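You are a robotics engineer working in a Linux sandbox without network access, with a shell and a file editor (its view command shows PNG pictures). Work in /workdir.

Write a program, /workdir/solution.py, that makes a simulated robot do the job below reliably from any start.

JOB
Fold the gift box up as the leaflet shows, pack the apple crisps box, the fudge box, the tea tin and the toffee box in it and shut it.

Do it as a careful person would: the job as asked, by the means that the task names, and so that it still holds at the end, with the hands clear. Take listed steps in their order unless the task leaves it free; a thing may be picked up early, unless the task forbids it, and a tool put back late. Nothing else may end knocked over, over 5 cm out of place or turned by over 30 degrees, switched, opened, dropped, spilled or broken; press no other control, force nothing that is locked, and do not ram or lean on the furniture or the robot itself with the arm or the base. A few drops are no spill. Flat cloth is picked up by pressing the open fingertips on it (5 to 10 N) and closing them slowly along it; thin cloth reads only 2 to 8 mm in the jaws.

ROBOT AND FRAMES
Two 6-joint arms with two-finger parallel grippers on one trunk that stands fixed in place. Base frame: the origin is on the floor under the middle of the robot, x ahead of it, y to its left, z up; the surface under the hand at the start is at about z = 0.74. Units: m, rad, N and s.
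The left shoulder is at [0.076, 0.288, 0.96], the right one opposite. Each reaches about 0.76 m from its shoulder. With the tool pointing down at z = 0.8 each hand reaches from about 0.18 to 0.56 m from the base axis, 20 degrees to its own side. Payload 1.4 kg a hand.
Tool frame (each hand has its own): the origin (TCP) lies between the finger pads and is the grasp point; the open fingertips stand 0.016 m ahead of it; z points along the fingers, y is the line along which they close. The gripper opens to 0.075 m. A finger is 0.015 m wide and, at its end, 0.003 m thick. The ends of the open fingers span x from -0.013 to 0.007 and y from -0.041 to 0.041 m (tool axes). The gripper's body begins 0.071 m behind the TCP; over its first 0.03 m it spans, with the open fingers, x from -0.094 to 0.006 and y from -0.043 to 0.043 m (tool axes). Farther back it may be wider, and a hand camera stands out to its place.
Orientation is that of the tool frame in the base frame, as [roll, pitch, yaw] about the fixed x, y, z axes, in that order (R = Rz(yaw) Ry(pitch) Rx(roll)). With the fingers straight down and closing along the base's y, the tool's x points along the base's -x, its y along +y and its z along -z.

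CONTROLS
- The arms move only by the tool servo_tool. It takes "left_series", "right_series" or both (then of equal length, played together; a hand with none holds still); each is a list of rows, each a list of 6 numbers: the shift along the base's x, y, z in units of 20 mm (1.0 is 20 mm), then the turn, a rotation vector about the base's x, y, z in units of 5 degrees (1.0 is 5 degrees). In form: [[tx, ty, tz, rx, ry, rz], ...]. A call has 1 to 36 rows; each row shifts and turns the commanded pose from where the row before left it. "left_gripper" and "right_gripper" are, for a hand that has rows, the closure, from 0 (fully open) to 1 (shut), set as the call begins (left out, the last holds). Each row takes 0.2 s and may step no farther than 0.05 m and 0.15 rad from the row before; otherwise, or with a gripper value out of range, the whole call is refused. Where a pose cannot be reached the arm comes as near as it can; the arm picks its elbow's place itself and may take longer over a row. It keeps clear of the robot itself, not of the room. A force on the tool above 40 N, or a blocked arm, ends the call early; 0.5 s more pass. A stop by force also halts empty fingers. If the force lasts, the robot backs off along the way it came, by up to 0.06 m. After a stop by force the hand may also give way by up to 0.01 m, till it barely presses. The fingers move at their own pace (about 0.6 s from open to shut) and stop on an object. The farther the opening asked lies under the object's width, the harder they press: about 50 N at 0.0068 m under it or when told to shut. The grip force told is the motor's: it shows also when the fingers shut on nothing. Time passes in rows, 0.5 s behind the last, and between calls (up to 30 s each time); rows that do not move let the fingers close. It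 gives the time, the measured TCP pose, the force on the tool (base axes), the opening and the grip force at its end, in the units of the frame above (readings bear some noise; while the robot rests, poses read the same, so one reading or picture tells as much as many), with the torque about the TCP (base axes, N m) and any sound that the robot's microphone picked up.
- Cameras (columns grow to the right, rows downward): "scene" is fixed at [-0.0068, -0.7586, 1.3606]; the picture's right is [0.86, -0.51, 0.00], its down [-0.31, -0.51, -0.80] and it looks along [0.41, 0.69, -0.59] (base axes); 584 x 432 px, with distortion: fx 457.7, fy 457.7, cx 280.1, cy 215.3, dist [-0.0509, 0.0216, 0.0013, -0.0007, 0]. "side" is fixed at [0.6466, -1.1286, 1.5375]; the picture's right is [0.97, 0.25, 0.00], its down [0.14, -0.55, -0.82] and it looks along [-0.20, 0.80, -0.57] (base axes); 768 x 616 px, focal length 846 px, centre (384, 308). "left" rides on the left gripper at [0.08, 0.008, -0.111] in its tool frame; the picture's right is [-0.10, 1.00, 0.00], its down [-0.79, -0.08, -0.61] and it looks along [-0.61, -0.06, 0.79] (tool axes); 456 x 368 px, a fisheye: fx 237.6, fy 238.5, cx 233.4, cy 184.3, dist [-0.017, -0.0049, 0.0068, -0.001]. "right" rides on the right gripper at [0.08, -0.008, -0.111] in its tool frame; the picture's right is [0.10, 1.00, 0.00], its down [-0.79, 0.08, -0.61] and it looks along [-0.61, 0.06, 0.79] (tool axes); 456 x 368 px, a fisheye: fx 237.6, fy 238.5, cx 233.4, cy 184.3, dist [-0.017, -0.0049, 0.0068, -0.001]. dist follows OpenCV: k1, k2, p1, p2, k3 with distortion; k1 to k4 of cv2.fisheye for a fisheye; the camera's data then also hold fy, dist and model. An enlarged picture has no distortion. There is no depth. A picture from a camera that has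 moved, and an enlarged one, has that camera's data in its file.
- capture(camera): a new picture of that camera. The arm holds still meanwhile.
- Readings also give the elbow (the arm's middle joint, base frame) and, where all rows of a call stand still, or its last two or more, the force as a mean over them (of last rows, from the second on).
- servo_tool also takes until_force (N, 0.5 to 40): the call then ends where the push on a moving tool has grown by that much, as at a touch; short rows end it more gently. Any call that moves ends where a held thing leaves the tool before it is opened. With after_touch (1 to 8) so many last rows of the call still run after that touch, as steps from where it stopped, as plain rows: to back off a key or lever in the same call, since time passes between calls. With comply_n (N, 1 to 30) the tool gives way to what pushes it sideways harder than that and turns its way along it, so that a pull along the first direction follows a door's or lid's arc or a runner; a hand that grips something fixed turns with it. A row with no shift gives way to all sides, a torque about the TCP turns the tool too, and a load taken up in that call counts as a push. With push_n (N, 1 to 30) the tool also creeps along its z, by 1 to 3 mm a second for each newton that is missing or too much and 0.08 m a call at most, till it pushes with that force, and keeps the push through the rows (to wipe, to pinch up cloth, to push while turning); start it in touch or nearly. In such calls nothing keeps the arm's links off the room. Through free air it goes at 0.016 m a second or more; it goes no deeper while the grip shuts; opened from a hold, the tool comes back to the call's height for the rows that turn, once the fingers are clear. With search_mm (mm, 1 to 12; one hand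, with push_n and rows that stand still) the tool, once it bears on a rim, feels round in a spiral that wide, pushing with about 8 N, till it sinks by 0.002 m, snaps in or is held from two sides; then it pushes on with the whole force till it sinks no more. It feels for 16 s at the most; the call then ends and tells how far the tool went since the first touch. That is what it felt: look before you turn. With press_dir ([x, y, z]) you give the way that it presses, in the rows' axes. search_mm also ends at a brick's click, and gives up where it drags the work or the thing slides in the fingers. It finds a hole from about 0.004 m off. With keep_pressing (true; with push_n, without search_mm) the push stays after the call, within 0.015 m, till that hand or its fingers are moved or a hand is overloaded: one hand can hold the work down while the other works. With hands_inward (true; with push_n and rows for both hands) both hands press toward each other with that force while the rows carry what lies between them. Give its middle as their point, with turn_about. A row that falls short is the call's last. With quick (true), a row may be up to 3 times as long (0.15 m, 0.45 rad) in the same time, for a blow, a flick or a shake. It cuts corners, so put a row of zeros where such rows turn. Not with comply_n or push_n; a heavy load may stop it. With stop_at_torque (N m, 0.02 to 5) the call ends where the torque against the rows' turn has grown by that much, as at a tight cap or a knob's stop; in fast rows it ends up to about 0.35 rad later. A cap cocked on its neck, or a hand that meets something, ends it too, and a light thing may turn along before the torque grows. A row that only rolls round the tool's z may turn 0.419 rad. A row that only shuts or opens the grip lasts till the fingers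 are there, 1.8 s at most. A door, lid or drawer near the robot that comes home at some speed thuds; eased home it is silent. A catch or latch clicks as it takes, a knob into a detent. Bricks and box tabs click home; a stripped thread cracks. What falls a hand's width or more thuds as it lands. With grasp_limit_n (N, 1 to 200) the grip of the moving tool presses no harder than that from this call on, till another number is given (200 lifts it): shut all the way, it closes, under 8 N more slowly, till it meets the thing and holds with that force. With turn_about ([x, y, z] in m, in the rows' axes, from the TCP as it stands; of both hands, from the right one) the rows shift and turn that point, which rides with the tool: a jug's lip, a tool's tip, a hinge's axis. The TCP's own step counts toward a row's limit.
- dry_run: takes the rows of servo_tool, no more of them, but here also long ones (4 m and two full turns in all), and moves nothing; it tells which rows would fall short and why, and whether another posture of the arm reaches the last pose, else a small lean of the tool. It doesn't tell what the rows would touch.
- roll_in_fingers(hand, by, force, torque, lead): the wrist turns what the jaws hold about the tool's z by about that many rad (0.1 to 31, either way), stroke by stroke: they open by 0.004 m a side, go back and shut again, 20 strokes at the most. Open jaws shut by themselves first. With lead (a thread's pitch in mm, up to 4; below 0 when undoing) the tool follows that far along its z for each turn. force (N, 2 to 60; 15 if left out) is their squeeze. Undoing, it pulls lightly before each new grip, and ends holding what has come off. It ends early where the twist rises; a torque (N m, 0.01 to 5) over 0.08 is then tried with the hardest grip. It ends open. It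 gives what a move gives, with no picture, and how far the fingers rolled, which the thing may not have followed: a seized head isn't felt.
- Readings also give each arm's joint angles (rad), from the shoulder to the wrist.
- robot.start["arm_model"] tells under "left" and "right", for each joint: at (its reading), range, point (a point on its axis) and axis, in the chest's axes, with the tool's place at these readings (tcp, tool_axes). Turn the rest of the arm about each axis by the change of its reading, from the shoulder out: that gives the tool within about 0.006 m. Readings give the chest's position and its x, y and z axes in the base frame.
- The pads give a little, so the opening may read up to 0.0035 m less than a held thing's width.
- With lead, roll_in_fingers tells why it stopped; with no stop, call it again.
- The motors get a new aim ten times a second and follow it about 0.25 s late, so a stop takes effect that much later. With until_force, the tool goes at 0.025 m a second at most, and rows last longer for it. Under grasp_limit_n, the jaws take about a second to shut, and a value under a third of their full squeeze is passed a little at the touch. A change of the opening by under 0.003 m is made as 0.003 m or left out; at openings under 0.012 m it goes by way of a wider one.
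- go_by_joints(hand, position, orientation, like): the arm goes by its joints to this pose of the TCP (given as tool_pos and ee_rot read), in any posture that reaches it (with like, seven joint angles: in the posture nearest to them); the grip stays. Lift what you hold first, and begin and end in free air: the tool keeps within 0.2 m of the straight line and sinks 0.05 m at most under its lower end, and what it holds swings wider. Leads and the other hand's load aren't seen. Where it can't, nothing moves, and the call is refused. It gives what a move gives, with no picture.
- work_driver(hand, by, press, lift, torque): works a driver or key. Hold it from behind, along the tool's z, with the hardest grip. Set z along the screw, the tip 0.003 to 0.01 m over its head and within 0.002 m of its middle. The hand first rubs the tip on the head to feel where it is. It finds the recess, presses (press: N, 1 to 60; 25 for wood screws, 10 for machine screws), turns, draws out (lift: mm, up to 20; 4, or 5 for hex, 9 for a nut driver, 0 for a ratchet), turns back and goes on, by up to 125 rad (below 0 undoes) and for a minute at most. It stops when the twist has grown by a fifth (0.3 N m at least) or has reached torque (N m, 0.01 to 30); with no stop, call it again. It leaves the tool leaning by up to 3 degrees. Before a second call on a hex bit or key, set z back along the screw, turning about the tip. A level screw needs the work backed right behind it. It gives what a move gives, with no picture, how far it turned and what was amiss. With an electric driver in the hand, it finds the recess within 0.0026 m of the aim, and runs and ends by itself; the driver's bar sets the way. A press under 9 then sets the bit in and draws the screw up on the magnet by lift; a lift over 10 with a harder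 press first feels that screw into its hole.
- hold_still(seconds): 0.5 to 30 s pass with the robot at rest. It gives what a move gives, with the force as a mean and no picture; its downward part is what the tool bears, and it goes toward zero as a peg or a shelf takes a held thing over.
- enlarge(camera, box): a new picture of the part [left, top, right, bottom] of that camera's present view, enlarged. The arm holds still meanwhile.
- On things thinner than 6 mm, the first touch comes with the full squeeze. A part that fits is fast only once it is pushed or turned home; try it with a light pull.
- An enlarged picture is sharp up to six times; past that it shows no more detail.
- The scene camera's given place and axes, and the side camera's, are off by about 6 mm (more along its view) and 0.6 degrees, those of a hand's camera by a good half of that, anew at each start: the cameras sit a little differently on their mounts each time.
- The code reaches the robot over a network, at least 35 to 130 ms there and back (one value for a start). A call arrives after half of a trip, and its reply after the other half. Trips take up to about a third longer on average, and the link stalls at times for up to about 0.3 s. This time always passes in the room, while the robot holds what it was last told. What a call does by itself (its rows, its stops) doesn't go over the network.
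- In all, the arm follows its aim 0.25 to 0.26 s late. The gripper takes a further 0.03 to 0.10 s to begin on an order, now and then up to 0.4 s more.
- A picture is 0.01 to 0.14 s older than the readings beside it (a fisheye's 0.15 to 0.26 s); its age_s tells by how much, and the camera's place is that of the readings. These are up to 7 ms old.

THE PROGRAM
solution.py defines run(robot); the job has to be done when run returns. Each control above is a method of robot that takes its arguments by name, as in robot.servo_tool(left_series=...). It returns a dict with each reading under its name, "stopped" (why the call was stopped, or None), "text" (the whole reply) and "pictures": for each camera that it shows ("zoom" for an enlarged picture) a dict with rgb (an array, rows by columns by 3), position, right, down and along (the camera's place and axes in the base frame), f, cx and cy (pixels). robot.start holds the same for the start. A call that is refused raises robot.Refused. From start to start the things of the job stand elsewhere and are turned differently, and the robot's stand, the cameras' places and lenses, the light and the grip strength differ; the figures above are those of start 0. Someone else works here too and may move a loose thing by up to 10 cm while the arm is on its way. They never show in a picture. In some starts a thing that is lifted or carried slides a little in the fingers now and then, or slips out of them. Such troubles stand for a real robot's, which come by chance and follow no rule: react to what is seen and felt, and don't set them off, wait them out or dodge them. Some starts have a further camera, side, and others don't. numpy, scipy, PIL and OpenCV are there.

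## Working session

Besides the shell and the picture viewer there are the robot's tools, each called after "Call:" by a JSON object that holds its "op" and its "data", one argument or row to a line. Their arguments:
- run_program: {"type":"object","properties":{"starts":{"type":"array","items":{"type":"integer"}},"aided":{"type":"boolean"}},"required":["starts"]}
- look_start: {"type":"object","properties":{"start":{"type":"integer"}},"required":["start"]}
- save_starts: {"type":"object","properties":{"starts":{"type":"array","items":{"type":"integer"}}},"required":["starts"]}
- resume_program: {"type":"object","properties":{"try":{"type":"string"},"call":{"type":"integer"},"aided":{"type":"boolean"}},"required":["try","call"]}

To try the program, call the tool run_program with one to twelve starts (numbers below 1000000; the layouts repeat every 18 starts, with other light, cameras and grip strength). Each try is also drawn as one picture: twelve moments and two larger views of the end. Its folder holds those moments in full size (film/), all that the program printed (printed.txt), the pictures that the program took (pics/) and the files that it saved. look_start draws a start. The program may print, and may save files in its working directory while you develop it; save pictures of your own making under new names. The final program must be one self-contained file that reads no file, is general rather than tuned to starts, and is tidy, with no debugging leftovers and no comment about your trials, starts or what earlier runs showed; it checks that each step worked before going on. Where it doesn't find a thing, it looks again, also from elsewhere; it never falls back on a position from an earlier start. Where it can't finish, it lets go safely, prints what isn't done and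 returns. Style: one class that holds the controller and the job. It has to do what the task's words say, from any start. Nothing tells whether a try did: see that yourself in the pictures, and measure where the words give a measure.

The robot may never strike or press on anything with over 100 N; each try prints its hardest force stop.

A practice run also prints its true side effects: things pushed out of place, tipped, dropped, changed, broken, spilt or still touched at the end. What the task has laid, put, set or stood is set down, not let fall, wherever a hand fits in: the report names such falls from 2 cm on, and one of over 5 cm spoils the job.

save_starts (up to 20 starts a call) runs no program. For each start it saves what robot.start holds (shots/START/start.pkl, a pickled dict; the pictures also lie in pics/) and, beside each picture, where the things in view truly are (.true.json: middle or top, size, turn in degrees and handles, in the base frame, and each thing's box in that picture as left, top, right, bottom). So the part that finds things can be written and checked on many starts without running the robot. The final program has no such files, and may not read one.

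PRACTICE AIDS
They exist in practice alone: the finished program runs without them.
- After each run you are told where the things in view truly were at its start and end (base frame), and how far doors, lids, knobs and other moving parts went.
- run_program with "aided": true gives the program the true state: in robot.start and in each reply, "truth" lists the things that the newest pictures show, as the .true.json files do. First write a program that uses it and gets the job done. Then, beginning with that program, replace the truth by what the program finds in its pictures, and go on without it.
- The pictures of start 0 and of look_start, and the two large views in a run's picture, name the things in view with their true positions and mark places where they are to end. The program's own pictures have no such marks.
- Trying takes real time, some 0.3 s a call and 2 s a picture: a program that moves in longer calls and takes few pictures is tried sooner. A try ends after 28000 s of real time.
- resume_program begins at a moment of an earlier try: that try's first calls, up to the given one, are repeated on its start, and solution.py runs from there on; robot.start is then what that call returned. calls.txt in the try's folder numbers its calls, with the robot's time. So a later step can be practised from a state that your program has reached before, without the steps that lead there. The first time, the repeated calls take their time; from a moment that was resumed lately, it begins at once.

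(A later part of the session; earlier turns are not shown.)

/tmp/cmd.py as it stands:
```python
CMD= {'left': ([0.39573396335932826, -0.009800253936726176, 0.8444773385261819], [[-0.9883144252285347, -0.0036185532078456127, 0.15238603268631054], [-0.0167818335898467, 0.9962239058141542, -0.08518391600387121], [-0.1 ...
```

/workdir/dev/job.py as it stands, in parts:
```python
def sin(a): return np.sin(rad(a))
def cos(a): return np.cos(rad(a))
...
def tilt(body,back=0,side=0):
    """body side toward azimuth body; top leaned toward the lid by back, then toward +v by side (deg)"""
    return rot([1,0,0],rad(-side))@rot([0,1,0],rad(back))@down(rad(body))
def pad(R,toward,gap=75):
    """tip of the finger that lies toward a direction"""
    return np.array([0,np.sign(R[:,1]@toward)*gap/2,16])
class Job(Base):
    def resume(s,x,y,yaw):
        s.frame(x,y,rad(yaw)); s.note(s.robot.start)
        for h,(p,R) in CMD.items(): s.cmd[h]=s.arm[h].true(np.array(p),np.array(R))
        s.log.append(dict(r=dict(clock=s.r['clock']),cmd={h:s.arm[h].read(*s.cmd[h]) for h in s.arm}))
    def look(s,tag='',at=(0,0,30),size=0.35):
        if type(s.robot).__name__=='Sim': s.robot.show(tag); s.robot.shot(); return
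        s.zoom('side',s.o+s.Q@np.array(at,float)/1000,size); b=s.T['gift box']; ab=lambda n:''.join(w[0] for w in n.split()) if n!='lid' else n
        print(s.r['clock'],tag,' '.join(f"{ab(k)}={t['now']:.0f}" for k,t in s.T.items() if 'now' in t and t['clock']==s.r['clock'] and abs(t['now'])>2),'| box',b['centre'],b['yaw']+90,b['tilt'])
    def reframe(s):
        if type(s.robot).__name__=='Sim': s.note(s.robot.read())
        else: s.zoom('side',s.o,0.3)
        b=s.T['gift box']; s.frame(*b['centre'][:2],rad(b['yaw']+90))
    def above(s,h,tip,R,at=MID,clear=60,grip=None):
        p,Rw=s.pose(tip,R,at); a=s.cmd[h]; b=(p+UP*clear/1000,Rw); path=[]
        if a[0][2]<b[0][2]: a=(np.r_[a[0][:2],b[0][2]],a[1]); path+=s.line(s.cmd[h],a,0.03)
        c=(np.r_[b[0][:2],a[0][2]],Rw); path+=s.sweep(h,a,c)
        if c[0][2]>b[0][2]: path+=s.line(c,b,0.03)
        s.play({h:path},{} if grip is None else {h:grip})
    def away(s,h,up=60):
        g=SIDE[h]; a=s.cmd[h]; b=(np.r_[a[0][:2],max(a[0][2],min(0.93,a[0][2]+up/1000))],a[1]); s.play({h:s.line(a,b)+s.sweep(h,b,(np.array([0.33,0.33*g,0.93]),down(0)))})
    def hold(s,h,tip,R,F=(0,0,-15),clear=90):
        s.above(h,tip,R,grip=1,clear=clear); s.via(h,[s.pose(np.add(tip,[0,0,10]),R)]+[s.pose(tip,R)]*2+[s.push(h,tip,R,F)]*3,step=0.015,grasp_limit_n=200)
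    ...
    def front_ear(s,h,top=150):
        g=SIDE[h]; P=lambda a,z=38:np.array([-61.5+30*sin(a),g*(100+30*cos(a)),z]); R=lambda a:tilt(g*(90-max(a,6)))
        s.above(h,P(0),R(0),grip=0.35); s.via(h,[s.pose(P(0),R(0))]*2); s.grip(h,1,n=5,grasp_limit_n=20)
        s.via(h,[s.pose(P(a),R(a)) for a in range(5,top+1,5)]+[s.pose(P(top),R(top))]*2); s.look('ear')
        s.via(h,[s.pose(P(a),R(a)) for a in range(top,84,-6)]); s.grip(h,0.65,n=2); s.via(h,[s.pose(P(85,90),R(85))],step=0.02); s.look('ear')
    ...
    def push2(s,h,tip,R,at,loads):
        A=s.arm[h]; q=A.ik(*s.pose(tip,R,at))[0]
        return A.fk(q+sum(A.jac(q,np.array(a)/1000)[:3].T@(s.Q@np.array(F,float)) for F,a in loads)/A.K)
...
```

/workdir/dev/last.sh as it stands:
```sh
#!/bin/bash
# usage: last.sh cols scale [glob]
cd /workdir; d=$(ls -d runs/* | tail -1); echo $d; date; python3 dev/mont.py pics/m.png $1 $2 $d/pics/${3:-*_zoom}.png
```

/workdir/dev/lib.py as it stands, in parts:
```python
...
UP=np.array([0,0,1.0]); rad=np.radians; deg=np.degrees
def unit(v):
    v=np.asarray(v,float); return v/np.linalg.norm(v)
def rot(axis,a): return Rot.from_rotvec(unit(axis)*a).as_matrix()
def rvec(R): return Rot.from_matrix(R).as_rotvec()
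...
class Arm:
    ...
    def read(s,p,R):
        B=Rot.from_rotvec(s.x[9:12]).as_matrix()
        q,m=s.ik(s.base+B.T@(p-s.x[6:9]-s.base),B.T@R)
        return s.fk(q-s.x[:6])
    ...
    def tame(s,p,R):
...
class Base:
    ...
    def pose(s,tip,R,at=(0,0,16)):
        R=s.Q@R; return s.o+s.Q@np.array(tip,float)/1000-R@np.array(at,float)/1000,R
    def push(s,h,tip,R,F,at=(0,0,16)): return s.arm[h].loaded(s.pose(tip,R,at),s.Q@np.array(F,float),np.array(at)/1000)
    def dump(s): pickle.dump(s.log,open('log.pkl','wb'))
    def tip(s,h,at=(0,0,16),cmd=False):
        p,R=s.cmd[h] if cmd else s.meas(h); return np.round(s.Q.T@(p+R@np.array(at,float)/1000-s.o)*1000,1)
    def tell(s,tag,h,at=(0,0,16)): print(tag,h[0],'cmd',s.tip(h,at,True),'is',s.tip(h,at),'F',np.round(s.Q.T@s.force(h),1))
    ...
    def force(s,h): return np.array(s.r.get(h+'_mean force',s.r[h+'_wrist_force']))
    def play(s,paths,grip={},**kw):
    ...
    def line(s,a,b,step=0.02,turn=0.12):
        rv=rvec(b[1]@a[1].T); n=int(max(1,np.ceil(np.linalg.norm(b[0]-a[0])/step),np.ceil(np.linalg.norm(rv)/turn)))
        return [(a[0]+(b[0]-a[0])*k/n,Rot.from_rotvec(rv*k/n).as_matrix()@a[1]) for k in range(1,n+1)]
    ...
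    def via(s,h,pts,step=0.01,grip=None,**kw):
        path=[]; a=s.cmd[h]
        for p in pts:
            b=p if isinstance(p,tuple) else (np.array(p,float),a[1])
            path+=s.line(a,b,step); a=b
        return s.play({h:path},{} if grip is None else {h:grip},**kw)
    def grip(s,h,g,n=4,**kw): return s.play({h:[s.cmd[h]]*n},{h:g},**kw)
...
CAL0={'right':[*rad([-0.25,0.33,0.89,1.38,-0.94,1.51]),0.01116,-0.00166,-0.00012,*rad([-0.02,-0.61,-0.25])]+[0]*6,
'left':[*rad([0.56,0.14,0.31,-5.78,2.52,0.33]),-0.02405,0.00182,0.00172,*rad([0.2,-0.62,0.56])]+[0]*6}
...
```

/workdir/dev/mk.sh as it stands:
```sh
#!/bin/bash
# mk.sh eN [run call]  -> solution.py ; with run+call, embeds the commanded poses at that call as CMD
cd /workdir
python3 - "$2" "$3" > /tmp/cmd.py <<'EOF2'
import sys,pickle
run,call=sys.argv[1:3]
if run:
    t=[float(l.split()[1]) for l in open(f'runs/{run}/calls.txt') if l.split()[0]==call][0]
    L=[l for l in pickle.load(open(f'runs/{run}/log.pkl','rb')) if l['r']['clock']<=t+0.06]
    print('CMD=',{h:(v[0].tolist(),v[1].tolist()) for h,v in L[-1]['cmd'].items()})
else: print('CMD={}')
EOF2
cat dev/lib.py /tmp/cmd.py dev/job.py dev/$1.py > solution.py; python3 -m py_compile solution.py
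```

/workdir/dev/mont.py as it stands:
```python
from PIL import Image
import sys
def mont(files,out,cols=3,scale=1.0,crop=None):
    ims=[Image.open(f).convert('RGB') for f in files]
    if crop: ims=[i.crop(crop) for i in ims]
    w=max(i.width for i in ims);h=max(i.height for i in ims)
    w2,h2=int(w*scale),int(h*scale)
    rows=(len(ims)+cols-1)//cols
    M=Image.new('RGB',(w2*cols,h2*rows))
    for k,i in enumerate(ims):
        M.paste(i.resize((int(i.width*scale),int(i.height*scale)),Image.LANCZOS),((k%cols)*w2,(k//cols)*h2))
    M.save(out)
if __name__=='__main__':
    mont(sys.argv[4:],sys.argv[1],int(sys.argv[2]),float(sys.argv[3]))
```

View /workdir/pics/m.png

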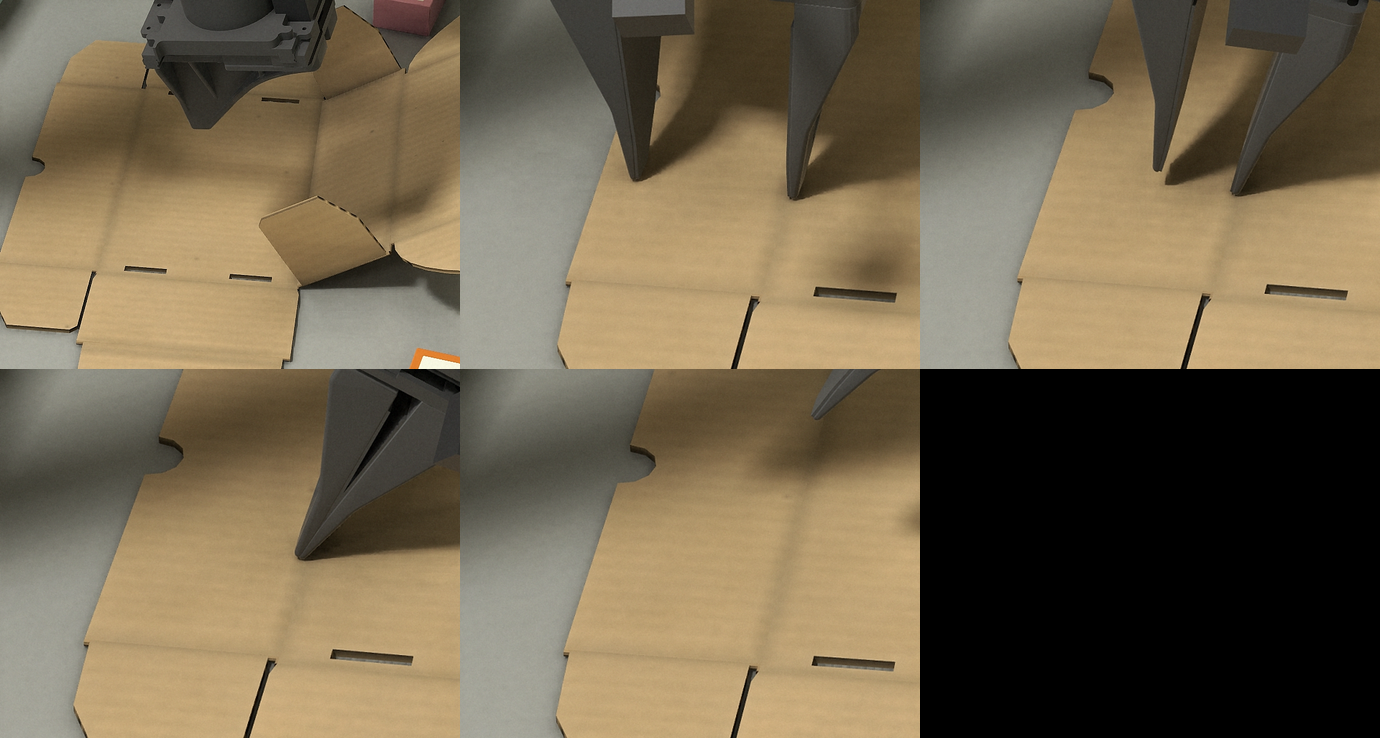

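```bash
cd /workdir; cat > dev/e14.py <<'EOF'
def run(robot,cal=CAL0):
    s=Job(robot,cal); s.resume(.383,-.099,7.4); s.away('left'); h='right'
    out=np.array([-1.,0,0]); ax=np.cross(out,UP); R=lambda a:rot(ax,rad(a))@tilt(90); far=lambda w:pad(R(0),-out,w); near=lambda w:pad(R(0),out,w)
    for nl,N,press in((12,15,15),(16,25,15)):
        P=np.array([-50,-45,3.]); w=72
        s.above(h,P,R(-2.3),far(75),grip=0,clear=30)
        s.via(h,[s.pose(P+5*UP,R(-2.3),far(75))]+[s.push2(h,P,R(-2.3),far(75),[(-f*press*UP,far(75)),(-f*nl*UP,near(75))]) for f in(.2,.5,1,1)],step=0.015); s.tell('down',h,near(75)); s.tell('  far',h,far(75))
        s.play({h:[s.push2(h,P,R(-2.3),far(w),[(-press*UP,far(w)),(-nl*UP,near(w))])]*3},{h:1},grasp_limit_n=N); print('open',s.r[h+'_opening'],s.r[h+'_grip_force']); s.look('grip',P+60*out,0.1)
        for a0,a1 in((-2,10),(10,25)):
            s.via(h,[s.push2(h,P,R(a),far(w),[(-25*UP,far(w)),(1*UP,near(w))]) for a in np.linspace(a0,a1,5)]); print('open',s.r[h+'_opening']); s.look('pry',P+60*out,0.1)
        s.grip(h,0,n=1); s.via(h,[s.pose(P+2*UP,R(25),far(75)),s.pose(P+40*UP,R(25),far(75))],step=0.02); s.reframe()
    A=([35,-10,4],tilt(-80,side=22)); s.hold('left',*A,F=(0,0,-28))
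    for lean,N in((12,12),(6,12)):
        R=tilt(90,back=-lean); at=pad(R,[-1,0,0],55); P=lambda u,z=0:[u,-25,z]; a=lambda n:s.push('left',*A,[-n/2,0,-28])
        s.above(h,P(-136,2),R,at,grip=1-55/75,clear=30)
        s.via(h,[s.pose(P(-136,2),R,at)]+[s.push(h,P(-134),R,[0,0,-6],at)]*2+[s.push(h,P(-124),R,[0,0,-4],at)]*2,step=0.015)
        ns=np.linspace(0,N,10); s.play({h:[s.push(h,P(-122),R,[n,0,-5],at) for n in ns],'left':[a(n) for n in ns]}); s.tell('in',h,at); s.look('',P(-120,8),0.1)
        s.via(h,[s.push(h,P(-121+z*z/125,z),R,[N,0,min(2,z/3-2)],at) for z in range(0,25,3)],step=0.02); s.tell('up',h,at); s.look('',P(-120,8),0.1)
        s.play({h:s.line(s.cmd[h],s.pose(P(-125,25),R,at),0.03),'left':s.line(s.cmd['left'],a(0))}); s.look('',P(-120,8),0.1)
    s.dump()
EOF
bash dev/mk.sh e14 013_start0 60
```

```text
(no output)
```

Call:
{"op": "resume_program", "data": {
  "try": "013_start0",
  "call": 60,
  "aided": true
}}

```text
start 0: the program ran to its end; ended at 182 s after 42 calls; force stops 0; side effects: gift box is still touched; picture: runs/021_start0/film.png
truly, at the start (base frame, m): gift box middle [0.342, -0.112, 0.741], turned -74.0 degrees; apple crisps box middle [0.467, 0.264, 0.755], turned 56.0 degrees; gift box inside top [0.346, -0.111, 0.743], turned -74.0 degrees; fudge box middle [0.469, 0.147, 0.753], turned 85.0 degrees; tea tin middle [0.338, -0.477, 0.756], turned -158.0 degrees; toffee box middle [0.572, -0.274, 0.752], turned 176.0 degrees; gift box left wall top middle [0.296, 0.052, 0.741], turned to 0.0 degrees (shut 90.0, open 0.0); gift box left inner wall middle [0.287, 0.085, 0.741], turned to 0.0 degrees (shut 90.0, open 0.0); gift box left outer wall middle [0.306, 0.018, 0.741], turned to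 0.0 degrees (shut 90.0, open 0.0); gift box left back ear middle [0.396, 0.036, 0.741], turned to 0.0 degrees (shut 90.0, open 0.0); gift box left front ear middle [0.219, -0.014, 0.741], turned to -0.0 degrees (shut 90.0, open 0.0); gift box right front ear middle [0.287, -0.259, 0.741], turned to -0.0 degrees (shut 90.0, open 0.0); gift box right outer wall middle [0.378, -0.242, 0.741], turned to 0.0 degrees (shut 90.0, open 0.0); gift box left lid wing middle [0.489, 0.049, 0.741], turned to 0.0 degrees (shut 90.0, open 0.0); gift box right wall top middle [0.387, -0.275, 0.741], turned to 0.0 degrees (shut 90.0, open 0.0); gift box back wall middle [0.431, -0.087, 0.741], turned to -0.0 degrees (shut 90.0, open 0.0)
truly, at the end (base frame, m): gift box middle [0.429, -0.084, 0.741], turned -74.0 degrees; apple crisps box middle [0.467, 0.264, 0.755], turned 56.0 degrees; gift box inside top [0.433, -0.083, 0.743], turned -74.0 degrees; fudge box middle [0.469, 0.147, 0.753], turned 85.0 degrees; tea tin middle [0.338, -0.477, 0.756], turned -158.0 degrees; toffee box middle [0.582, -0.27, 0.752], turned 179.0 degrees; gift box front wall middle [0.341, -0.11, 0.75], turned to 15.4 degrees (shut 90.0, open 0.0); gift box left outer wall middle [0.391, 0.046, 0.742], turned to 0.7 degrees (shut 90.0, open 0.0); gift box left front ear middle [0.306, 0.013, 0.75], turned to -0.0 degrees (shut 90.0, open 0.0); gift box left wall top middle [0.381, 0.079, 0.742], turned to -0.0 degrees (shut 90.0, open 0.0); gift box left inner wall middle [0.372, 0.112, 0.743], turned to -0.1 degrees (shut 90.0, open 0.0); gift box left back ear middle [0.471, 0.039, 0.78], turned to 77.1 degrees (shut 90.0, open 0.0); gift box right front ear middle [0.378, -0.231, 0.75], turned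 to -0.0 degrees (shut 90.0, open 0.0); gift box back wall middle [0.515, -0.058, 0.757], turned to 29.2 degrees (shut 90.0, open 0.0); gift box right outer wall middle [0.467, -0.213, 0.742], turned to 0.2 degrees (shut 90.0, open 0.0); gift box right wall top middle [0.477, -0.247, 0.742], turned to 0.1 degrees (shut 90.0, open 0.0)
truly, parts that move: gift box left wall top turns from 90 (shut) to 0 (open) degrees: 0 at the start, -0.2 to 0 on the way, -0 at the end; gift box left inner wall turns from 90 (shut) to 0 (open) degrees: 0 at the start, -0.2 to 0 on the way, -0.1 at the end; gift box left outer wall turns from 90 (shut) to 0 (open) degrees: 0 at the start, 0 to 0.7 on the way, 0.7 at the end; gift box left back ear turns from 90 (shut) to 0 (open) degrees: 0 at the start, 0 to 77.1 on the way, 77.1 at the end; gift box left front ear turns from 90 (shut) to 0 (open) degrees: -0 at the start, -0 to -0 on the way, -0 at the end; gift box right front ear turns from 90 (shut) to 0 (open) degrees: -0 at the start, -0 to -0 on the way, -0 at the end; gift box right outer wall turns from 90 (shut) to 0 (open) degrees: 0 at the start, -0.3 to 0.2 on the way, 0.2 at the end; gift box left lid wing turns from 90 (shut) to 0 (open) degrees: 0 at the start, 0 to 0 on the way, 0 at the end
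0.741] 7.0 0
TEXT 165.8 ['left hand out of reach, approached as far as the arm can: row 10 (row 10: the arm would meet the other arm; short by 0.03 m and 0.087 rad)']
TEXT 166.6 ['left hand out of reach, approached as far as the arm can: row 1 (row 1: the arm would meet the other arm; short by 0.013 m and 0.017 rad)']
TEXT 172.3 ['left hand out of reach, approached as far as the arm can: row 7 (row 7: the arm would meet the other arm; short by 0.011 m and 0.017 rad)']
in r cmd [-40.8   4.7  24.7] is [-96.5 -17.2   5.5] F [-5.1 -2.2  0.9]
172.3  lbe=77 bw=29 fw=14 | box [0.403, -0.094, 0.741] 8.0 0
TEXT 173.2 ['right hand out of reach, approached as far as the arm can: row 1 (row 1: the arm would meet the other arm; short by 0.007 m and 0.017 rad)']
up r cmd [-96.6 -17.1   5.5] is [-96.6 -17.1   5.5] F [-4.8 -1.8  1.3]
173.2  lbe=77 bw=29 fw=14 | box [0.403, -0.094, 0.741] 8.0 0
TEXT 174.1 ['left hand out of reach, approached as far as the arm can: row 1 (row 1: the arm would meet the other arm; short by 0.01 m and 0.0 rad)']
174.1  lbe=77 bw=29 fw=22 | box [0.403, -0.094, 0.741] 8.0 0
TEXT 175.2 ['right hand out of reach, approached as far as the arm can: row 2 (row 2: the arm would meet the other arm; short by 0.008 m and 0.087 rad)']
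TEXT 178.3 ['left hand out of reach, approached as far as the arm can: row 1 (row 1: the arm would meet the other arm; short by 0.023 m and 0.017 rad)', 'stops so far: 1', 'stopped in row 2 (left hand): the arm was blocked (hand on something outside); the commanded pose is now the measured one']
STOP 178.3 stopped in row 2 (left hand): the arm was blocked (hand on something outside); the commanded pose is now the measured one
in r cmd [-117.   -18.3    0.1] is [-117.   -18.3    0.1] F [0.6 0.4 0.5]
178.3  lbe=77 bw=29 fw=11 | box [0.403, -0.093, 0.742] 8.0 0
TEXT 180.6 ['right hand out of reach, approached as far as the arm can: row 8 (row 8: the arm would meet the other arm; short by 0.005 m and 0.0 rad)', 'stops so far: 1']
up r cmd [-68.3 -18.2  14.6] is [-68.3 -18.2  14.6] F [-3.3 -0.1 -3.1]
180.6  lbe=77 bw=29 fw=19 | box [0.427, -0.084, 0.742] 16.0 0
TEXT 181.5 ['left hand out of reach, approached as far as the arm can: row 1 (row 1: the arm would meet the other arm; short by 0.015 m and 0.017 rad)', 'right hand out of reach, approached as far as the arm can: row 1 (row 1: the arm would meet the other arm; short by 0.019 m and 0.07 rad)', 'stops so far: 1']
181.5  lbe=77 bw=29 fw=15 | box [0.429, -0.084, 0.741] 16.0 0
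```

```bash
cd /workdir; bash dev/last.sh 5 0.4
```

```text
runs/021_start0
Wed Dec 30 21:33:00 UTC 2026
```

View /workdir/pics/m.png

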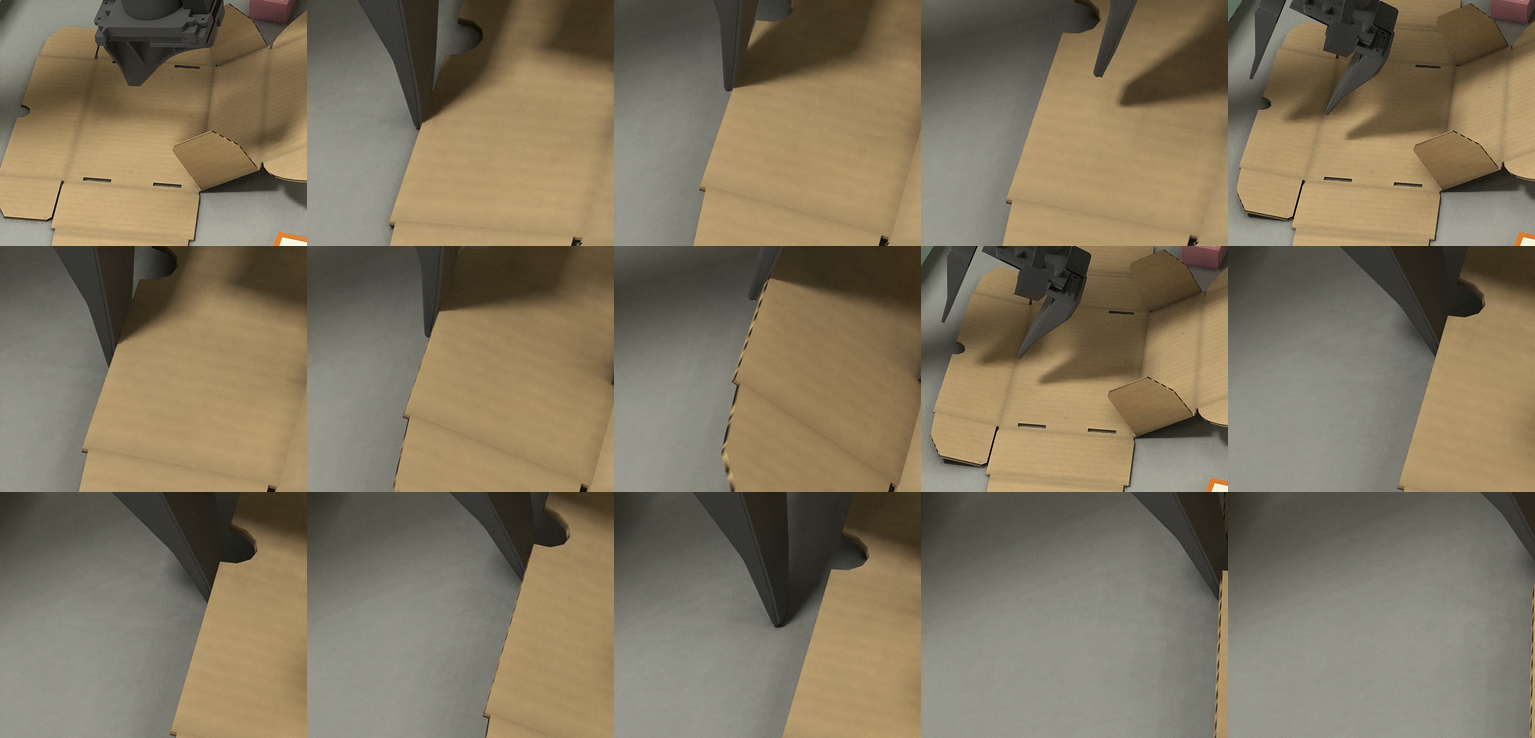

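```bash
cd /workdir; head -24 runs/021_start0/printed.txt | cut -c1-160
```

```text
down r cmd [-166.7  -45.4  -25.7] is [-129.4  -42.9   -2.9] F [-3.2  0.1 23.6]
  far r cmd [-92.2 -45.8 -34.1] is [-54.4 -43.4  -1. ] F [-3.2  0.1 23.6]
open 0.0684 10.5
142.1 grip lbe=77 rbe=86 bw=30 | box [0.382, -0.099, 0.742] 7.0 0
open 0.068
144.6 pry lbe=77 rbe=86 bw=30 fw=14 | box [0.382, -0.099, 0.741] 7.0 0
open 0.0464
147.8 pry lbe=77 rbe=86 bw=30 fw=9 | box [0.383, -0.098, 0.742] 7.0 0
down r cmd [-167.8  -44.8  -29.7] is [-129.   -43.4   -4.4] F [-3.4  0.1 29.1]
  far r cmd [-93.3 -45.2 -38.3] is [-54.  -43.9  -2.5] F [-3.4  0.1 29.1]
open 0.0684 24.6
155.5 grip lbe=77 rbe=86 bw=30 fw=9 | box [0.382, -0.098, 0.742] 7.0 0
open 0.0596
157.3 pry lbe=77 rbe=86 bw=30 fw=22 | box [0.384, -0.098, 0.741] 7.0 0
open 0.0584
160.4 pry lbe=77 rbe=86 bw=30 fw=37 | box [0.384, -0.098, 0.741] 7.0 0
TEXT 165.8 ['left hand out of reach, approached as far as the arm can: row 10 (row 10: the arm would meet the other arm; short by 0.03 m and 0.087 rad)']
TEXT 166.6 ['left hand out of reach, approached as far as the arm can: row 1 (row 1: the arm would meet the other arm; short by 0.013 m and 0.017 rad)']
TEXT 172.3 ['left hand out of reach, approached as far as the arm can: row 7 (row 7: the arm would meet the other arm; short by 0.011 m and 0.017 rad)']
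in r cmd [-40.8   4.7  24.7] is [-96.5 -17.2   5.5] F [-5.1 -2.2  0.9]
172.3  lbe=77 bw=29 fw=14 | box [0.403, -0.094, 0.741] 8.0 0
TEXT 173.2 ['right hand out of reach, approached as far as the arm can: row 1 (row 1: the arm would meet the other arm; short by 0.007 m and 0.017 rad)']
up r cmd [-96.6 -17.1   5.5] is [-96.6 -17.1   5.5] F [-4.8 -1.8  1.3]
173.2  lbe=77 bw=29 fw=14 | box [0.403, -0.094, 0.741] 8.0 0
```

```bash
cd /workdir
sed -n 22,30p runs/021_start0/calls.txt | cut -c1-100
cat >> dev/job.py <<'EOF'
    def fold(s,h,hinge,out,length,top,R,r=42,M=1.0,jaw=45,gap=10,z0=1.5):
        """push a panel that stands off the table over to the angle top with one pad; M: its force at the edge as it starts to yield"""
        out=np.array(out,float); at=pad(R,out,jaw); H=np.r_[hinge,z0]; P=lambda a,r:H+r*(out*cos(a)+UP*sin(a))
        def F(a,k=1):
            t=k*M*length/r*(0.55+max(a,12)/27); b=max(a,50); return t*(UP*cos(b)-out*sin(b))*(1.3 if a<50 else 1)
        rr=lambda a:r+(length-4-r)*max(0,1-a/45)
        s.above(h,P(0,length+gap),R,at,grip=1-jaw/75)
        s.via(h,[s.pose(P(0,length+gap),R,at)]+[s.push(h,P(0,length+gap),R,-2*UP,at)]*2+[s.push(h,P(0,length),R,-1*UP,at)]+[s.push(h,P(a,rr(a)),R,F(a),at) for a in range(0,61,5)],step=0.012); s.tell('60',h,at); s.look('up')
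        s.via(h,[s.push(h,P(a,r),R,F(a),at) for a in np.arange(65,top+1,5)]+[s.push(h,P(top,r),R,F(top),at)],step=0.012); k=1
        for _ in range(4):
            d=s.tip(h,at)-H; a=deg(np.arctan2(d[2],d@out))%360; print('   at',round(a),round(np.hypot(d[2],d@out)),np.round(s.Q.T@s.force(h),1))
            if a>top-4: break
            k+=min(0.4,(top-a)/40); s.via(h,[s.push(h,P(top,r),R,F(top,k),at)]*2)
        s.look('over')
        s.via(h,[s.push(h,P(a,r+4),R,F(a,max(0,(a-top/2)/(top/2))),at) for a in np.arange(top,70,-10)]+[s.pose(P(60,r+15),R,at),s.pose(P(45,length+35),R,at)],step=0.015); s.look('free')
EOF
cat > dev/e15.py <<'EOF'
def run(robot,cal=CAL0):
    s=Job(robot,cal); s.resume(.384,-.098,7.4)
    H=([28,55,4],tilt(0,side=18)); s.away('right'); s.hold('left',*H,F=(0,0,-28))
    s.fold('right',[-61.5,-65],[-1,0,0],62.5,160,tilt(90,back=-9,side=-2),r=46,M=1.6); s.dump(); s.front_ear('right')
    s.dump()
EOF
```

```text
22 57.6 s enlarge
23 60.4 s servo_tool
24 67.6 s servo_tool
25 67.7 s enlarge
26 71.3 s servo_tool
27 71.4 s enlarge
28 73.9 s servo_tool
29 77.1 s servo_tool
30 77.1 s enlarge
```

```bash
cd /workdir; awk '$2>159 && $2<168' runs/021_start0/calls.txt
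```

```text
80 160.4 s servo_tool
81 160.5 s enlarge
82 161.5 s servo_tool
83 163.1 s servo_tool
84 163.1 s enlarge
85 165.8 s servo_tool
86 166.6 s servo_tool
```

```bash
cd /workdir; bash dev/mk.sh e15 021_start0 84
```

```text
(no output)
```

Call:
{"op": "resume_program", "data": {
  "try": "021_start0",
  "call": 84,
  "aided": true
}}

```text
start 0: the program ran to its end; ended at 217 s after 20 calls; force stops 0; side effects: gift box is still touched; picture: runs/022_start0/film.png
truly, at the start (base frame, m): gift box middle [0.342, -0.112, 0.741], turned -74.0 degrees; apple crisps box middle [0.467, 0.264, 0.755], turned 56.0 degrees; gift box inside top [0.346, -0.111, 0.743], turned -74.0 degrees; fudge box middle [0.469, 0.147, 0.753], turned 85.0 degrees; tea tin middle [0.338, -0.477, 0.756], turned -158.0 degrees; toffee box middle [0.572, -0.274, 0.752], turned 176.0 degrees; gift box left wall top middle [0.296, 0.052, 0.741], turned to 0.0 degrees (shut 90.0, open 0.0); gift box left inner wall middle [0.287, 0.085, 0.741], turned to 0.0 degrees (shut 90.0, open 0.0); gift box left outer wall middle [0.306, 0.018, 0.741], turned to 0.0 degrees (shut 90.0, open 0.0); gift box left back ear middle [0.396, 0.036, 0.741], turned to 0.0 degrees (shut 90.0, open 0.0); gift box left front ear middle [0.219, -0.014, 0.741], turned to -0.0 degrees (shut 90.0, open 0.0); gift box right front ear middle [0.287, -0.259, 0.741], turned to -0.0 degrees (shut 90.0, open 0.0); gift box right outer wall middle [0.378, -0.242, 0.741], turned to 0.0 degrees (shut 90.0, open 0.0); gift box left lid wing middle [0.489, 0.049, 0.741], turned to 0.0 degrees (shut 90.0, open 0.0); gift box right wall top middle [0.387, -0.275, 0.741], turned to 0.0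 degrees (shut 90.0, open 0.0); gift box back wall middle [0.431, -0.087, 0.741], turned to -0.0 degrees (shut 90.0, open 0.0)
truly, at the end (base frame, m): gift box middle [0.395, -0.1, 0.741], turned -77.0 degrees; apple crisps box middle [0.467, 0.264, 0.755], turned 56.0 degrees; gift box inside top [0.399, -0.099, 0.743], turned -77.0 degrees; fudge box middle [0.469, 0.147, 0.753], turned 85.0 degrees; tea tin middle [0.338, -0.477, 0.756], turned -158.0 degrees; toffee box middle [0.572, -0.274, 0.752], turned 176.0 degrees; gift box right front ear middle [0.361, -0.218, 0.782], turned to 75.2 degrees (shut 90.0, open 0.0); gift box left back ear middle [0.443, 0.021, 0.78], turned to 73.0 degrees (shut 90.0, open 0.0); gift box left outer wall middle [0.365, 0.031, 0.742], turned to 0.0 degrees (shut 90.0, open 0.0); gift box back wall middle [0.481, -0.081, 0.758], turned to 30.7 degrees (shut 90.0, open 0.0); gift box left wall top middle [0.358, 0.065, 0.742], turned to -0.0 degrees (shut 90.0, open 0.0); gift box right outer wall middle [0.425, -0.232, 0.742], turned to 0.0 degrees (shut 90.0, open 0.0); gift box front wall middle [0.316, -0.118, 0.766], turned to 52.2 degrees (shut 90.0, open 0.0); gift box left front ear middle [0.289, 0.006, 0.765], turned to 0.0 degrees (shut 90.0, open 0.0); gift box right wall top middle [0.432, -0.266, 0.742], turned to -0.0 degrees (shut 90.0, open 0.0); gift box right back ear middle [0.489, -0.184, 0.781], turned to 85.6 degrees (shut 90.0, open 0.0)
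truly, parts that move: gift box left wall top turns from 90 (shut) to 0 (open) degrees: 0 at the start, 0 to 0 on the way, -0 at the end; gift box left inner wall turns from 90 (shut) to 0 (open) degrees: 0 at the start, 0 to 0 on the way, -0 at the end; gift box left outer wall turns from 90 (shut) to 0 (open) degrees: 0 at the start, 0 to 0.1 on the way, 0 at the end; gift box left back ear turns from 90 (shut) to 0 (open) degrees: 0 at the start, 0 to 77.1 on the way, 73 at the end; gift box left front ear turns from 90 (shut) to 0 (open) degrees: -0 at the start, -0 to -0 on the way, 0 at the end; gift box right front ear turns from 90 (shut) to 0 (open) degrees: -0 at the start, -1.6 to 143.2 on the way, 75.2 at the end; gift box right outer wall turns from 90 (shut) to 0 (open) degrees: 0 at the start, 0 to 0.2 on the way, 0 at the end; gift box left lid wing turns from 90 (shut) to 0 (open) degrees: 0 at the start, 0 to 0 on the way, 0 at the end
60 r cmd [-36.7 -54.2  58.6] is [-82.8 -70.2  45.8] F [-5.2 -1.3  1.9]
183.9 up fw=49 bw=31 lbe=73 | box [0.395, -0.1, 0.741] 13.0 0
   at 177 61 [-0.6 -0.7  0.5]
188.9 over fw=53 rbe=86 bw=31 lbe=73 | box [0.395, -0.1, 0.741] 13.0 0
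193.2 free fw=51 bw=31 lbe=73 | box [0.395, -0.1, 0.741] 13.0 0
211.2 ear fw=87 rfe=143 rbe=86 bw=31 lbe=73 | box [0.395, -0.1, 0.741] 13.0 0
216.5 ear fw=52 rfe=75 rbe=86 bw=31 lbe=73 | box [0.395, -0.1, 0.741] 13.0 0
```

```bash
cd /workdir; bash dev/last.sh 3 0.6
```

```text
runs/022_start0
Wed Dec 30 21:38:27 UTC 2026
```

View /workdir/pics/m.png

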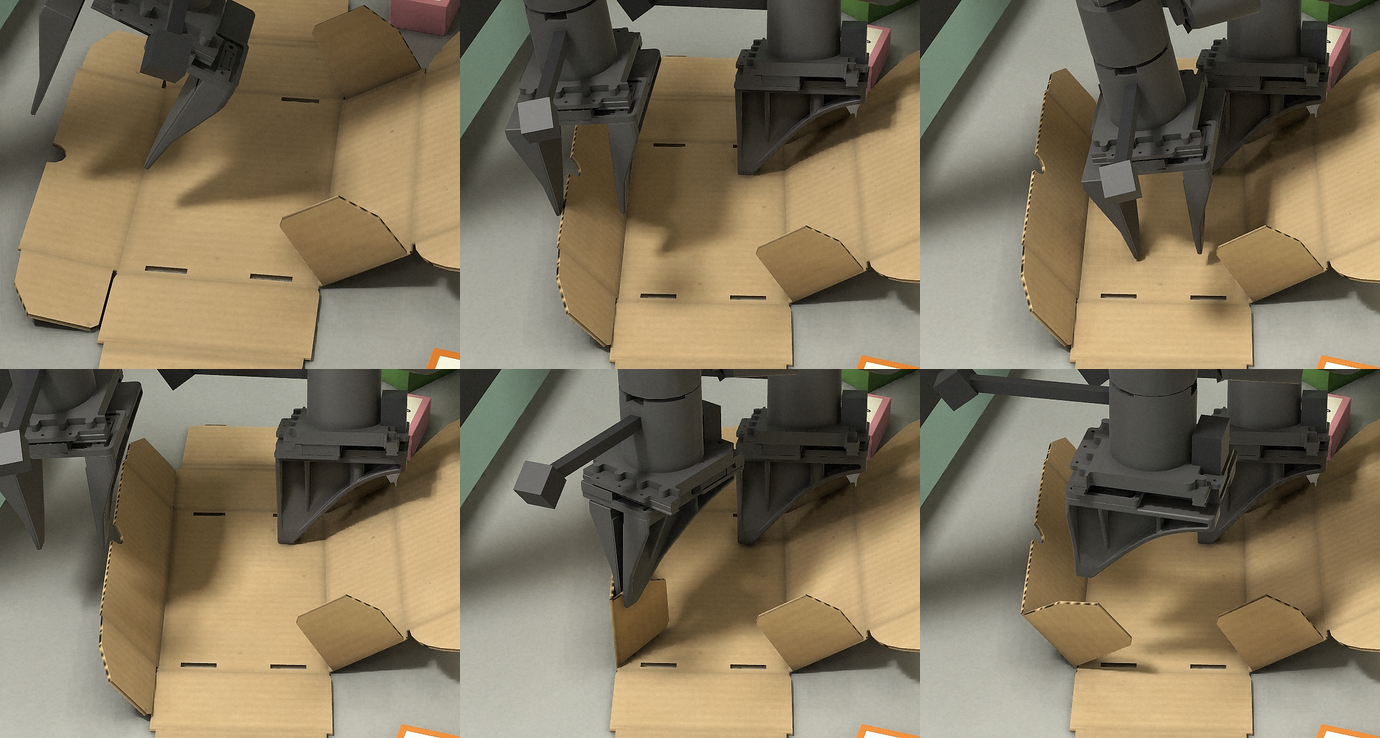

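```bash
cd /workdir
cat >> dev/job.py <<'EOF'
    def dry(s,paths):
        n=max(len(v) for v in paths.values()); a={}
        for h,v in paths.items():
            p,R=s.arm[h].read(*s.cmd[h]); rows=[]
            for b in list(v)+[v[-1]]*(n-len(v)):
                p1,R1=s.arm[h].read(*s.arm[h].tame(*b)); rows.append([float(x) for x in np.r_[(p1-p)/0.02,deg(rvec(R1@R.T))/5]]); p,R=p1,R1
            a[h+'_series']=rows
        return s.robot.dry_run(**a)['text']
    def steer(s,h,way,k=1,grip=None,tries=1,tol=4):
        """way: (tip, orientation, point of the tool, expected force); the force is scaled until the tip gets to the end"""
        for i in range(tries):
            s.via(h,[s.push(h,p,R,k*np.array(F),at) for p,R,at,F in way+way[-1:]],step=0.015,grip=grip); way=way[-1:]; p,R,at,F=way[0]
            q,Q=s.push(h,p,R,F,at); D=s.Q.T@(q+Q@at/1000-s.o)*1000-p; lag=(p-s.tip(h,at))@unit(F)
            k=float(np.clip(k+lag/(D@unit(F)),0.6*k,1.5*k)); print('   steer',np.round(p),s.tip(h,at),'lag %.1f k %.2f'%(lag,k),np.round(s.Q.T@s.force(h),1))
            if lag<tol: break
        return k
    def fold_way(s,hinge,out,length,R,M,w,jaw):
        out=np.array(out,float); r=length/62; T=np.array([(0,64,0),(15,59,1),(30,52,12),(46,39,22),(62,25,32),(81,6,42),(100,-8,46),(120,-23,40),(140,-35,30),(160,-43,16),(170,-45,8)])
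        x,z=(np.interp(w,T[:,0],T[:,i])*r for i in(1,2)); t=M*(0.55+w/27)*np.interp(w,[0,15,30,62,81,100],[0,1.5,1.7,1.1,1.1,1.33]); b=np.interp(w,[0,81,100,180],[78,81,100,180])
        return np.r_[hinge,1.5]+x*out+z*UP,R,pad(R,out,jaw),t*(UP*cos(b)-out*sin(b))
    def fold(s,h,hinge,out,length,top,R,M=1.0,R2=None):
        out=np.array(out,float); R2=R if R2 is None else R2; at=pad(R,out,50); P=np.r_[hinge,0]+(length+10)*out; W=lambda a,b,R,jaw:[s.fold_way(hinge,out,length,R,M,w,jaw) for w in np.linspace(a,b,int(abs(b-a)/7)+2)]
        s.above(h,P,R,at,grip=1-50/75); s.via(h,[s.pose(P+UP,R,at)]+[s.push(h,P,R,-2*UP,at)]*2,step=0.015)
        k=s.steer(h,W(10,46,R,50)); k=s.steer(h,W(53,81,R,50),k,tries=2,tol=10); s.look('up')
        if top>120: k=s.steer(h,W(88,120,R2,26),k,grip=1-26/75,tries=2,tol=10)
        k=s.steer(h,W(min(127,top),top,R2,26),k,tries=3); s.look('over')
        s.via(h,[s.push(h,p,R,F*k*f,at) for (p,R,at,F),f in zip(W(top,75,R2,26)[::2],np.r_[np.linspace(1,0,5),[0]*9])]+[s.pose(np.r_[hinge,length+15]+25*out,R,pad(R,out,26))],step=0.02); s.look('free')
EOF
cat > dev/e16.py <<'EOF'
def run(robot,cal=CAL0):
    s=Job(robot,cal); s.resume(.384,-.098,7.4); s.away('right')
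    for vb in(-50,-70):
      for va,back,side,body in((0,0,25,0),(15,0,25,0),(30,0,20,0),(0,10,30,0),(15,10,30,0),(0,5,25,-40),(15,5,25,-40),(15,5,25,-80)):
        H=([48,va,4],tilt(body,back,side)); a=s.push('left',*H,[0,0,-30]); R=tilt(90,back=-15,side=-4)
        B=[s.push('right',p,R,F*1.3,at) for p,R,at,F in[s.fold_way([-61.5,vb],[-1,0,0],62,R,1.6,w,26) for w in(0,0,46,81,100,120,140,160)]]
        s.arm['left'].tamed=0; t=s.dry({'left':[a],'right':B}); print(vb,va,back,side,body,round(s.arm['left'].tamed),t.replace('\n',' ')[:230])
EOF
bash dev/mk.sh e16 021_start0 84
```

```text
(no output)
```

Call:
{"op": "resume_program", "data": {
  "try": "021_start0",
  "call": 84,
  "aided": true
}}

```text
start 0: the program ran to its end; ended at 168 s after 17 calls; force stops 0; side effects: none; picture: runs/023_start0/film.png
truly, at the start (base frame, m): gift box middle [0.342, -0.112, 0.741], turned -74.0 degrees; apple crisps box middle [0.467, 0.264, 0.755], turned 56.0 degrees; gift box inside top [0.346, -0.111, 0.743], turned -74.0 degrees; fudge box middle [0.469, 0.147, 0.753], turned 85.0 degrees; tea tin middle [0.338, -0.477, 0.756], turned -158.0 degrees; toffee box middle [0.572, -0.274, 0.752], turned 176.0 degrees; gift box left wall top middle [0.296, 0.052, 0.741], turned to 0.0 degrees (shut 90.0, open 0.0); gift box left inner wall middle [0.287, 0.085, 0.741], turned to 0.0 degrees (shut 90.0, open 0.0); gift box left outer wall middle [0.306, 0.018, 0.741], turned to 0.0 degrees (shut 90.0, open 0.0); gift box left back ear middle [0.396, 0.036, 0.741], turned to 0.0 degrees (shut 90.0, open 0.0); gift box left front ear middle [0.219, -0.014, 0.741], turned to -0.0 degrees (shut 90.0, open 0.0); gift box right front ear middle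 [0.287, -0.259, 0.741], turned to -0.0 degrees (shut 90.0, open 0.0); gift box right outer wall middle [0.378, -0.242, 0.741], turned to 0.0 degrees (shut 90.0, open 0.0); gift box left lid wing middle [0.489, 0.049, 0.741], turned to 0.0 degrees (shut 90.0, open 0.0); gift box right wall top middle [0.387, -0.275, 0.741], turned to 0.0 degrees (shut 90.0, open 0.0); gift box back wall middle [0.431, -0.087, 0.741], turned to -0.0 degrees (shut 90.0, open 0.0)
truly, at the end (base frame, m): gift box middle [0.385, -0.098, 0.742], turned -82.0 degrees; apple crisps box middle [0.467, 0.264, 0.755], turned 56.0 degrees; gift box inside top [0.389, -0.098, 0.743], turned -82.0 degrees; fudge box middle [0.469, 0.147, 0.753], turned 85.0 degrees; tea tin middle [0.338, -0.477, 0.756], turned -158.0 degrees; toffee box middle [0.572, -0.274, 0.752], turned 176.0 degrees; gift box right front ear middle [0.312, -0.236, 0.747], turned to 0.0 degrees (shut 90.0, open 0.0); gift box right inner wall middle [0.412, -0.301, 0.742], turned to -0.0 degrees (shut 90.0, open 0.0); gift box right wall top middle [0.408, -0.267, 0.742], turned to -0.0 degrees (shut 90.0, open 0.0); gift box right outer wall middle [0.403, -0.232, 0.742], turned to 0.1 degrees (shut 90.0, open 0.0); gift box right back ear middle [0.472, -0.189, 0.78], turned to 85.7 degrees (shut 90.0, open 0.0); gift box front wall middle [0.294, -0.11, 0.747], turned to 10.9 degrees (shut 90.0, open 0.0); gift box left inner wall middle [0.358, 0.104, 0.742], turned to -0.0 degrees (shut 90.0, open 0.0); gift box right lid wing middle [0.568, -0.19, 0.803], turned to 0.0 degrees (shut 90.0, open 0.0); gift box left wall top middle [0.363, 0.07, 0.742], turned to -0.0 degrees (shut 90.0, open 0.0); gift box back wall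 middle [0.473, -0.086, 0.757], turned to 29.9 degrees (shut 90.0, open 0.0)
truly, parts that move: gift box left wall top turns from 90 (shut) to 0 (open) degrees: 0 at the start, 0 to 0 on the way, -0 at the end; gift box left inner wall turns from 90 (shut) to 0 (open) degrees: 0 at the start, 0 to 0 on the way, -0 at the end; gift box left outer wall turns from 90 (shut) to 0 (open) degrees: 0 at the start, 0 to 0.1 on the way, 0.1 at the end; gift box left back ear turns from 90 (shut) to 0 (open) degrees: 0 at the start, 0 to 77.1 on the way, 77.1 at the end; gift box left front ear turns from 90 (shut) to 0 (open) degrees: -0 at the start, -0 to -0 on the way, 0 at the end; gift box right front ear turns from 90 (shut) to 0 (open) degrees: -0 at the start, -0 to -0 on the way, 0 at the end; gift box right outer wall turns from 90 (shut) to 0 (open) degrees: 0 at the start, 0 to 0.1 on the way, 0.1 at the end; gift box left lid wing turns from 90 (shut) to 0 (open) degrees: 0 at the start, 0 to 0 on the way, 0 at the end
-50 0 0 25 0 0 every row is in reach
-50 15 0 25 0 0 every row is in reach
-50 30 0 20 0 0 every row is in reach
-50 0 10 30 0 0 every row is in reach
-50 15 10 30 0 0 every row is in reach
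-50 0 5 25 -40 0 right hand would fall short: row 7, 8 (row 7: the arm would meet the other arm; short by 0.03 m and 0.087 rad; another posture of the arm reaches the last pose)
-50 15 5 25 -40 0 right hand would fall short: row 7, 8 (row 7: the arm would meet the other arm; short by 0.021 m and 0.07 rad; another posture of the arm reaches the last pose)
-50 15 5 25 -80 0 right hand would fall short: row 5, 6, 7, 8 (row 5: the arm would meet the other arm; short by 0.027 m and 0.052 rad; another posture of the arm reaches the last pose)
-70 0 0 25 0 0 every row is in reach
-70 15 0 25 0 0 every row is in reach
-70 30 0 20 0 0 every row is in reach
-70 0 10 30 0 0 every row is in reach
-70 15 10 30 0 0 every row is in reach
-70 0 5 25 -40 0 right hand would fall short: row 7, 8 (row 7: the arm would meet the other arm; short by 0.006 m and 0.017 rad; another posture of the arm reaches the last pose)
-70 15 5 25 -40 0 every row is in reach
-70 15 5 25 -80 0 right hand would fall short: row 7, 8 (row 7: the arm would meet the other arm; short by 0.039 m and 0.122 rad; another posture of the arm reaches the last pose)
```

```bash
cd /workdir; cat $(ls -d runs/* | tail -1)/printed.txt | cut -c1-260
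```

```text
-50 0 0 25 0 0 every row is in reach
-50 15 0 25 0 0 every row is in reach
-50 30 0 20 0 0 every row is in reach
-50 0 10 30 0 0 every row is in reach
-50 15 10 30 0 0 every row is in reach
-50 0 5 25 -40 0 right hand would fall short: row 7, 8 (row 7: the arm would meet the other arm; short by 0.03 m and 0.087 rad; another posture of the arm reaches the last pose)
-50 15 5 25 -40 0 right hand would fall short: row 7, 8 (row 7: the arm would meet the other arm; short by 0.021 m and 0.07 rad; another posture of the arm reaches the last pose)
-50 15 5 25 -80 0 right hand would fall short: row 5, 6, 7, 8 (row 5: the arm would meet the other arm; short by 0.027 m and 0.052 rad; another posture of the arm reaches the last pose)
-70 0 0 25 0 0 every row is in reach
-70 15 0 25 0 0 every row is in reach
-70 30 0 20 0 0 every row is in reach
-70 0 10 30 0 0 every row is in reach
-70 15 10 30 0 0 every row is in reach
-70 0 5 25 -40 0 right hand would fall short: row 7, 8 (row 7: the arm would meet the other arm; short by 0.006 m and 0.017 rad; another posture of the arm reaches the last pose)
-70 15 5 25 -40 0 every row is in reach
-70 15 5 25 -80 0 right hand would fall short: row 7, 8 (row 7: the arm would meet the other arm; short by 0.039 m and 0.122 rad; another posture of the arm reaches the last pose)
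```

```bash
cd /workdir; cat > dev/e17.py <<'EOF'
def run(robot,cal=CAL0):
    s=Job(robot,cal); s.resume(.385,-.098,7.8); s.away('right')
    H=([48,3,4],tilt(0,-5,21)); R=tilt(90,back=-10,side=-3); R2=tilt(90,back=-16,side=-5)
    print(s.dry({'left':[s.push('left',*H,[0,0,-30])],'right':[s.push('right',p,Q,F*1.3,at) for p,Q,at,F in[s.fold_way([-61.5,-55],[-1,0,0],62,R2,1.6,w,26) for w in(0,0,46,81,100,120,140,160)]]}))
    s.hold('left',*H,F=(0,0,-30))
    s.fold('right',[-61.5,-55],[-1,0,0],62.5,160,R,1.6,R2); s.dump()
EOF
bash dev/mk.sh e17 021_start0 84
```

```text
(no output)
```

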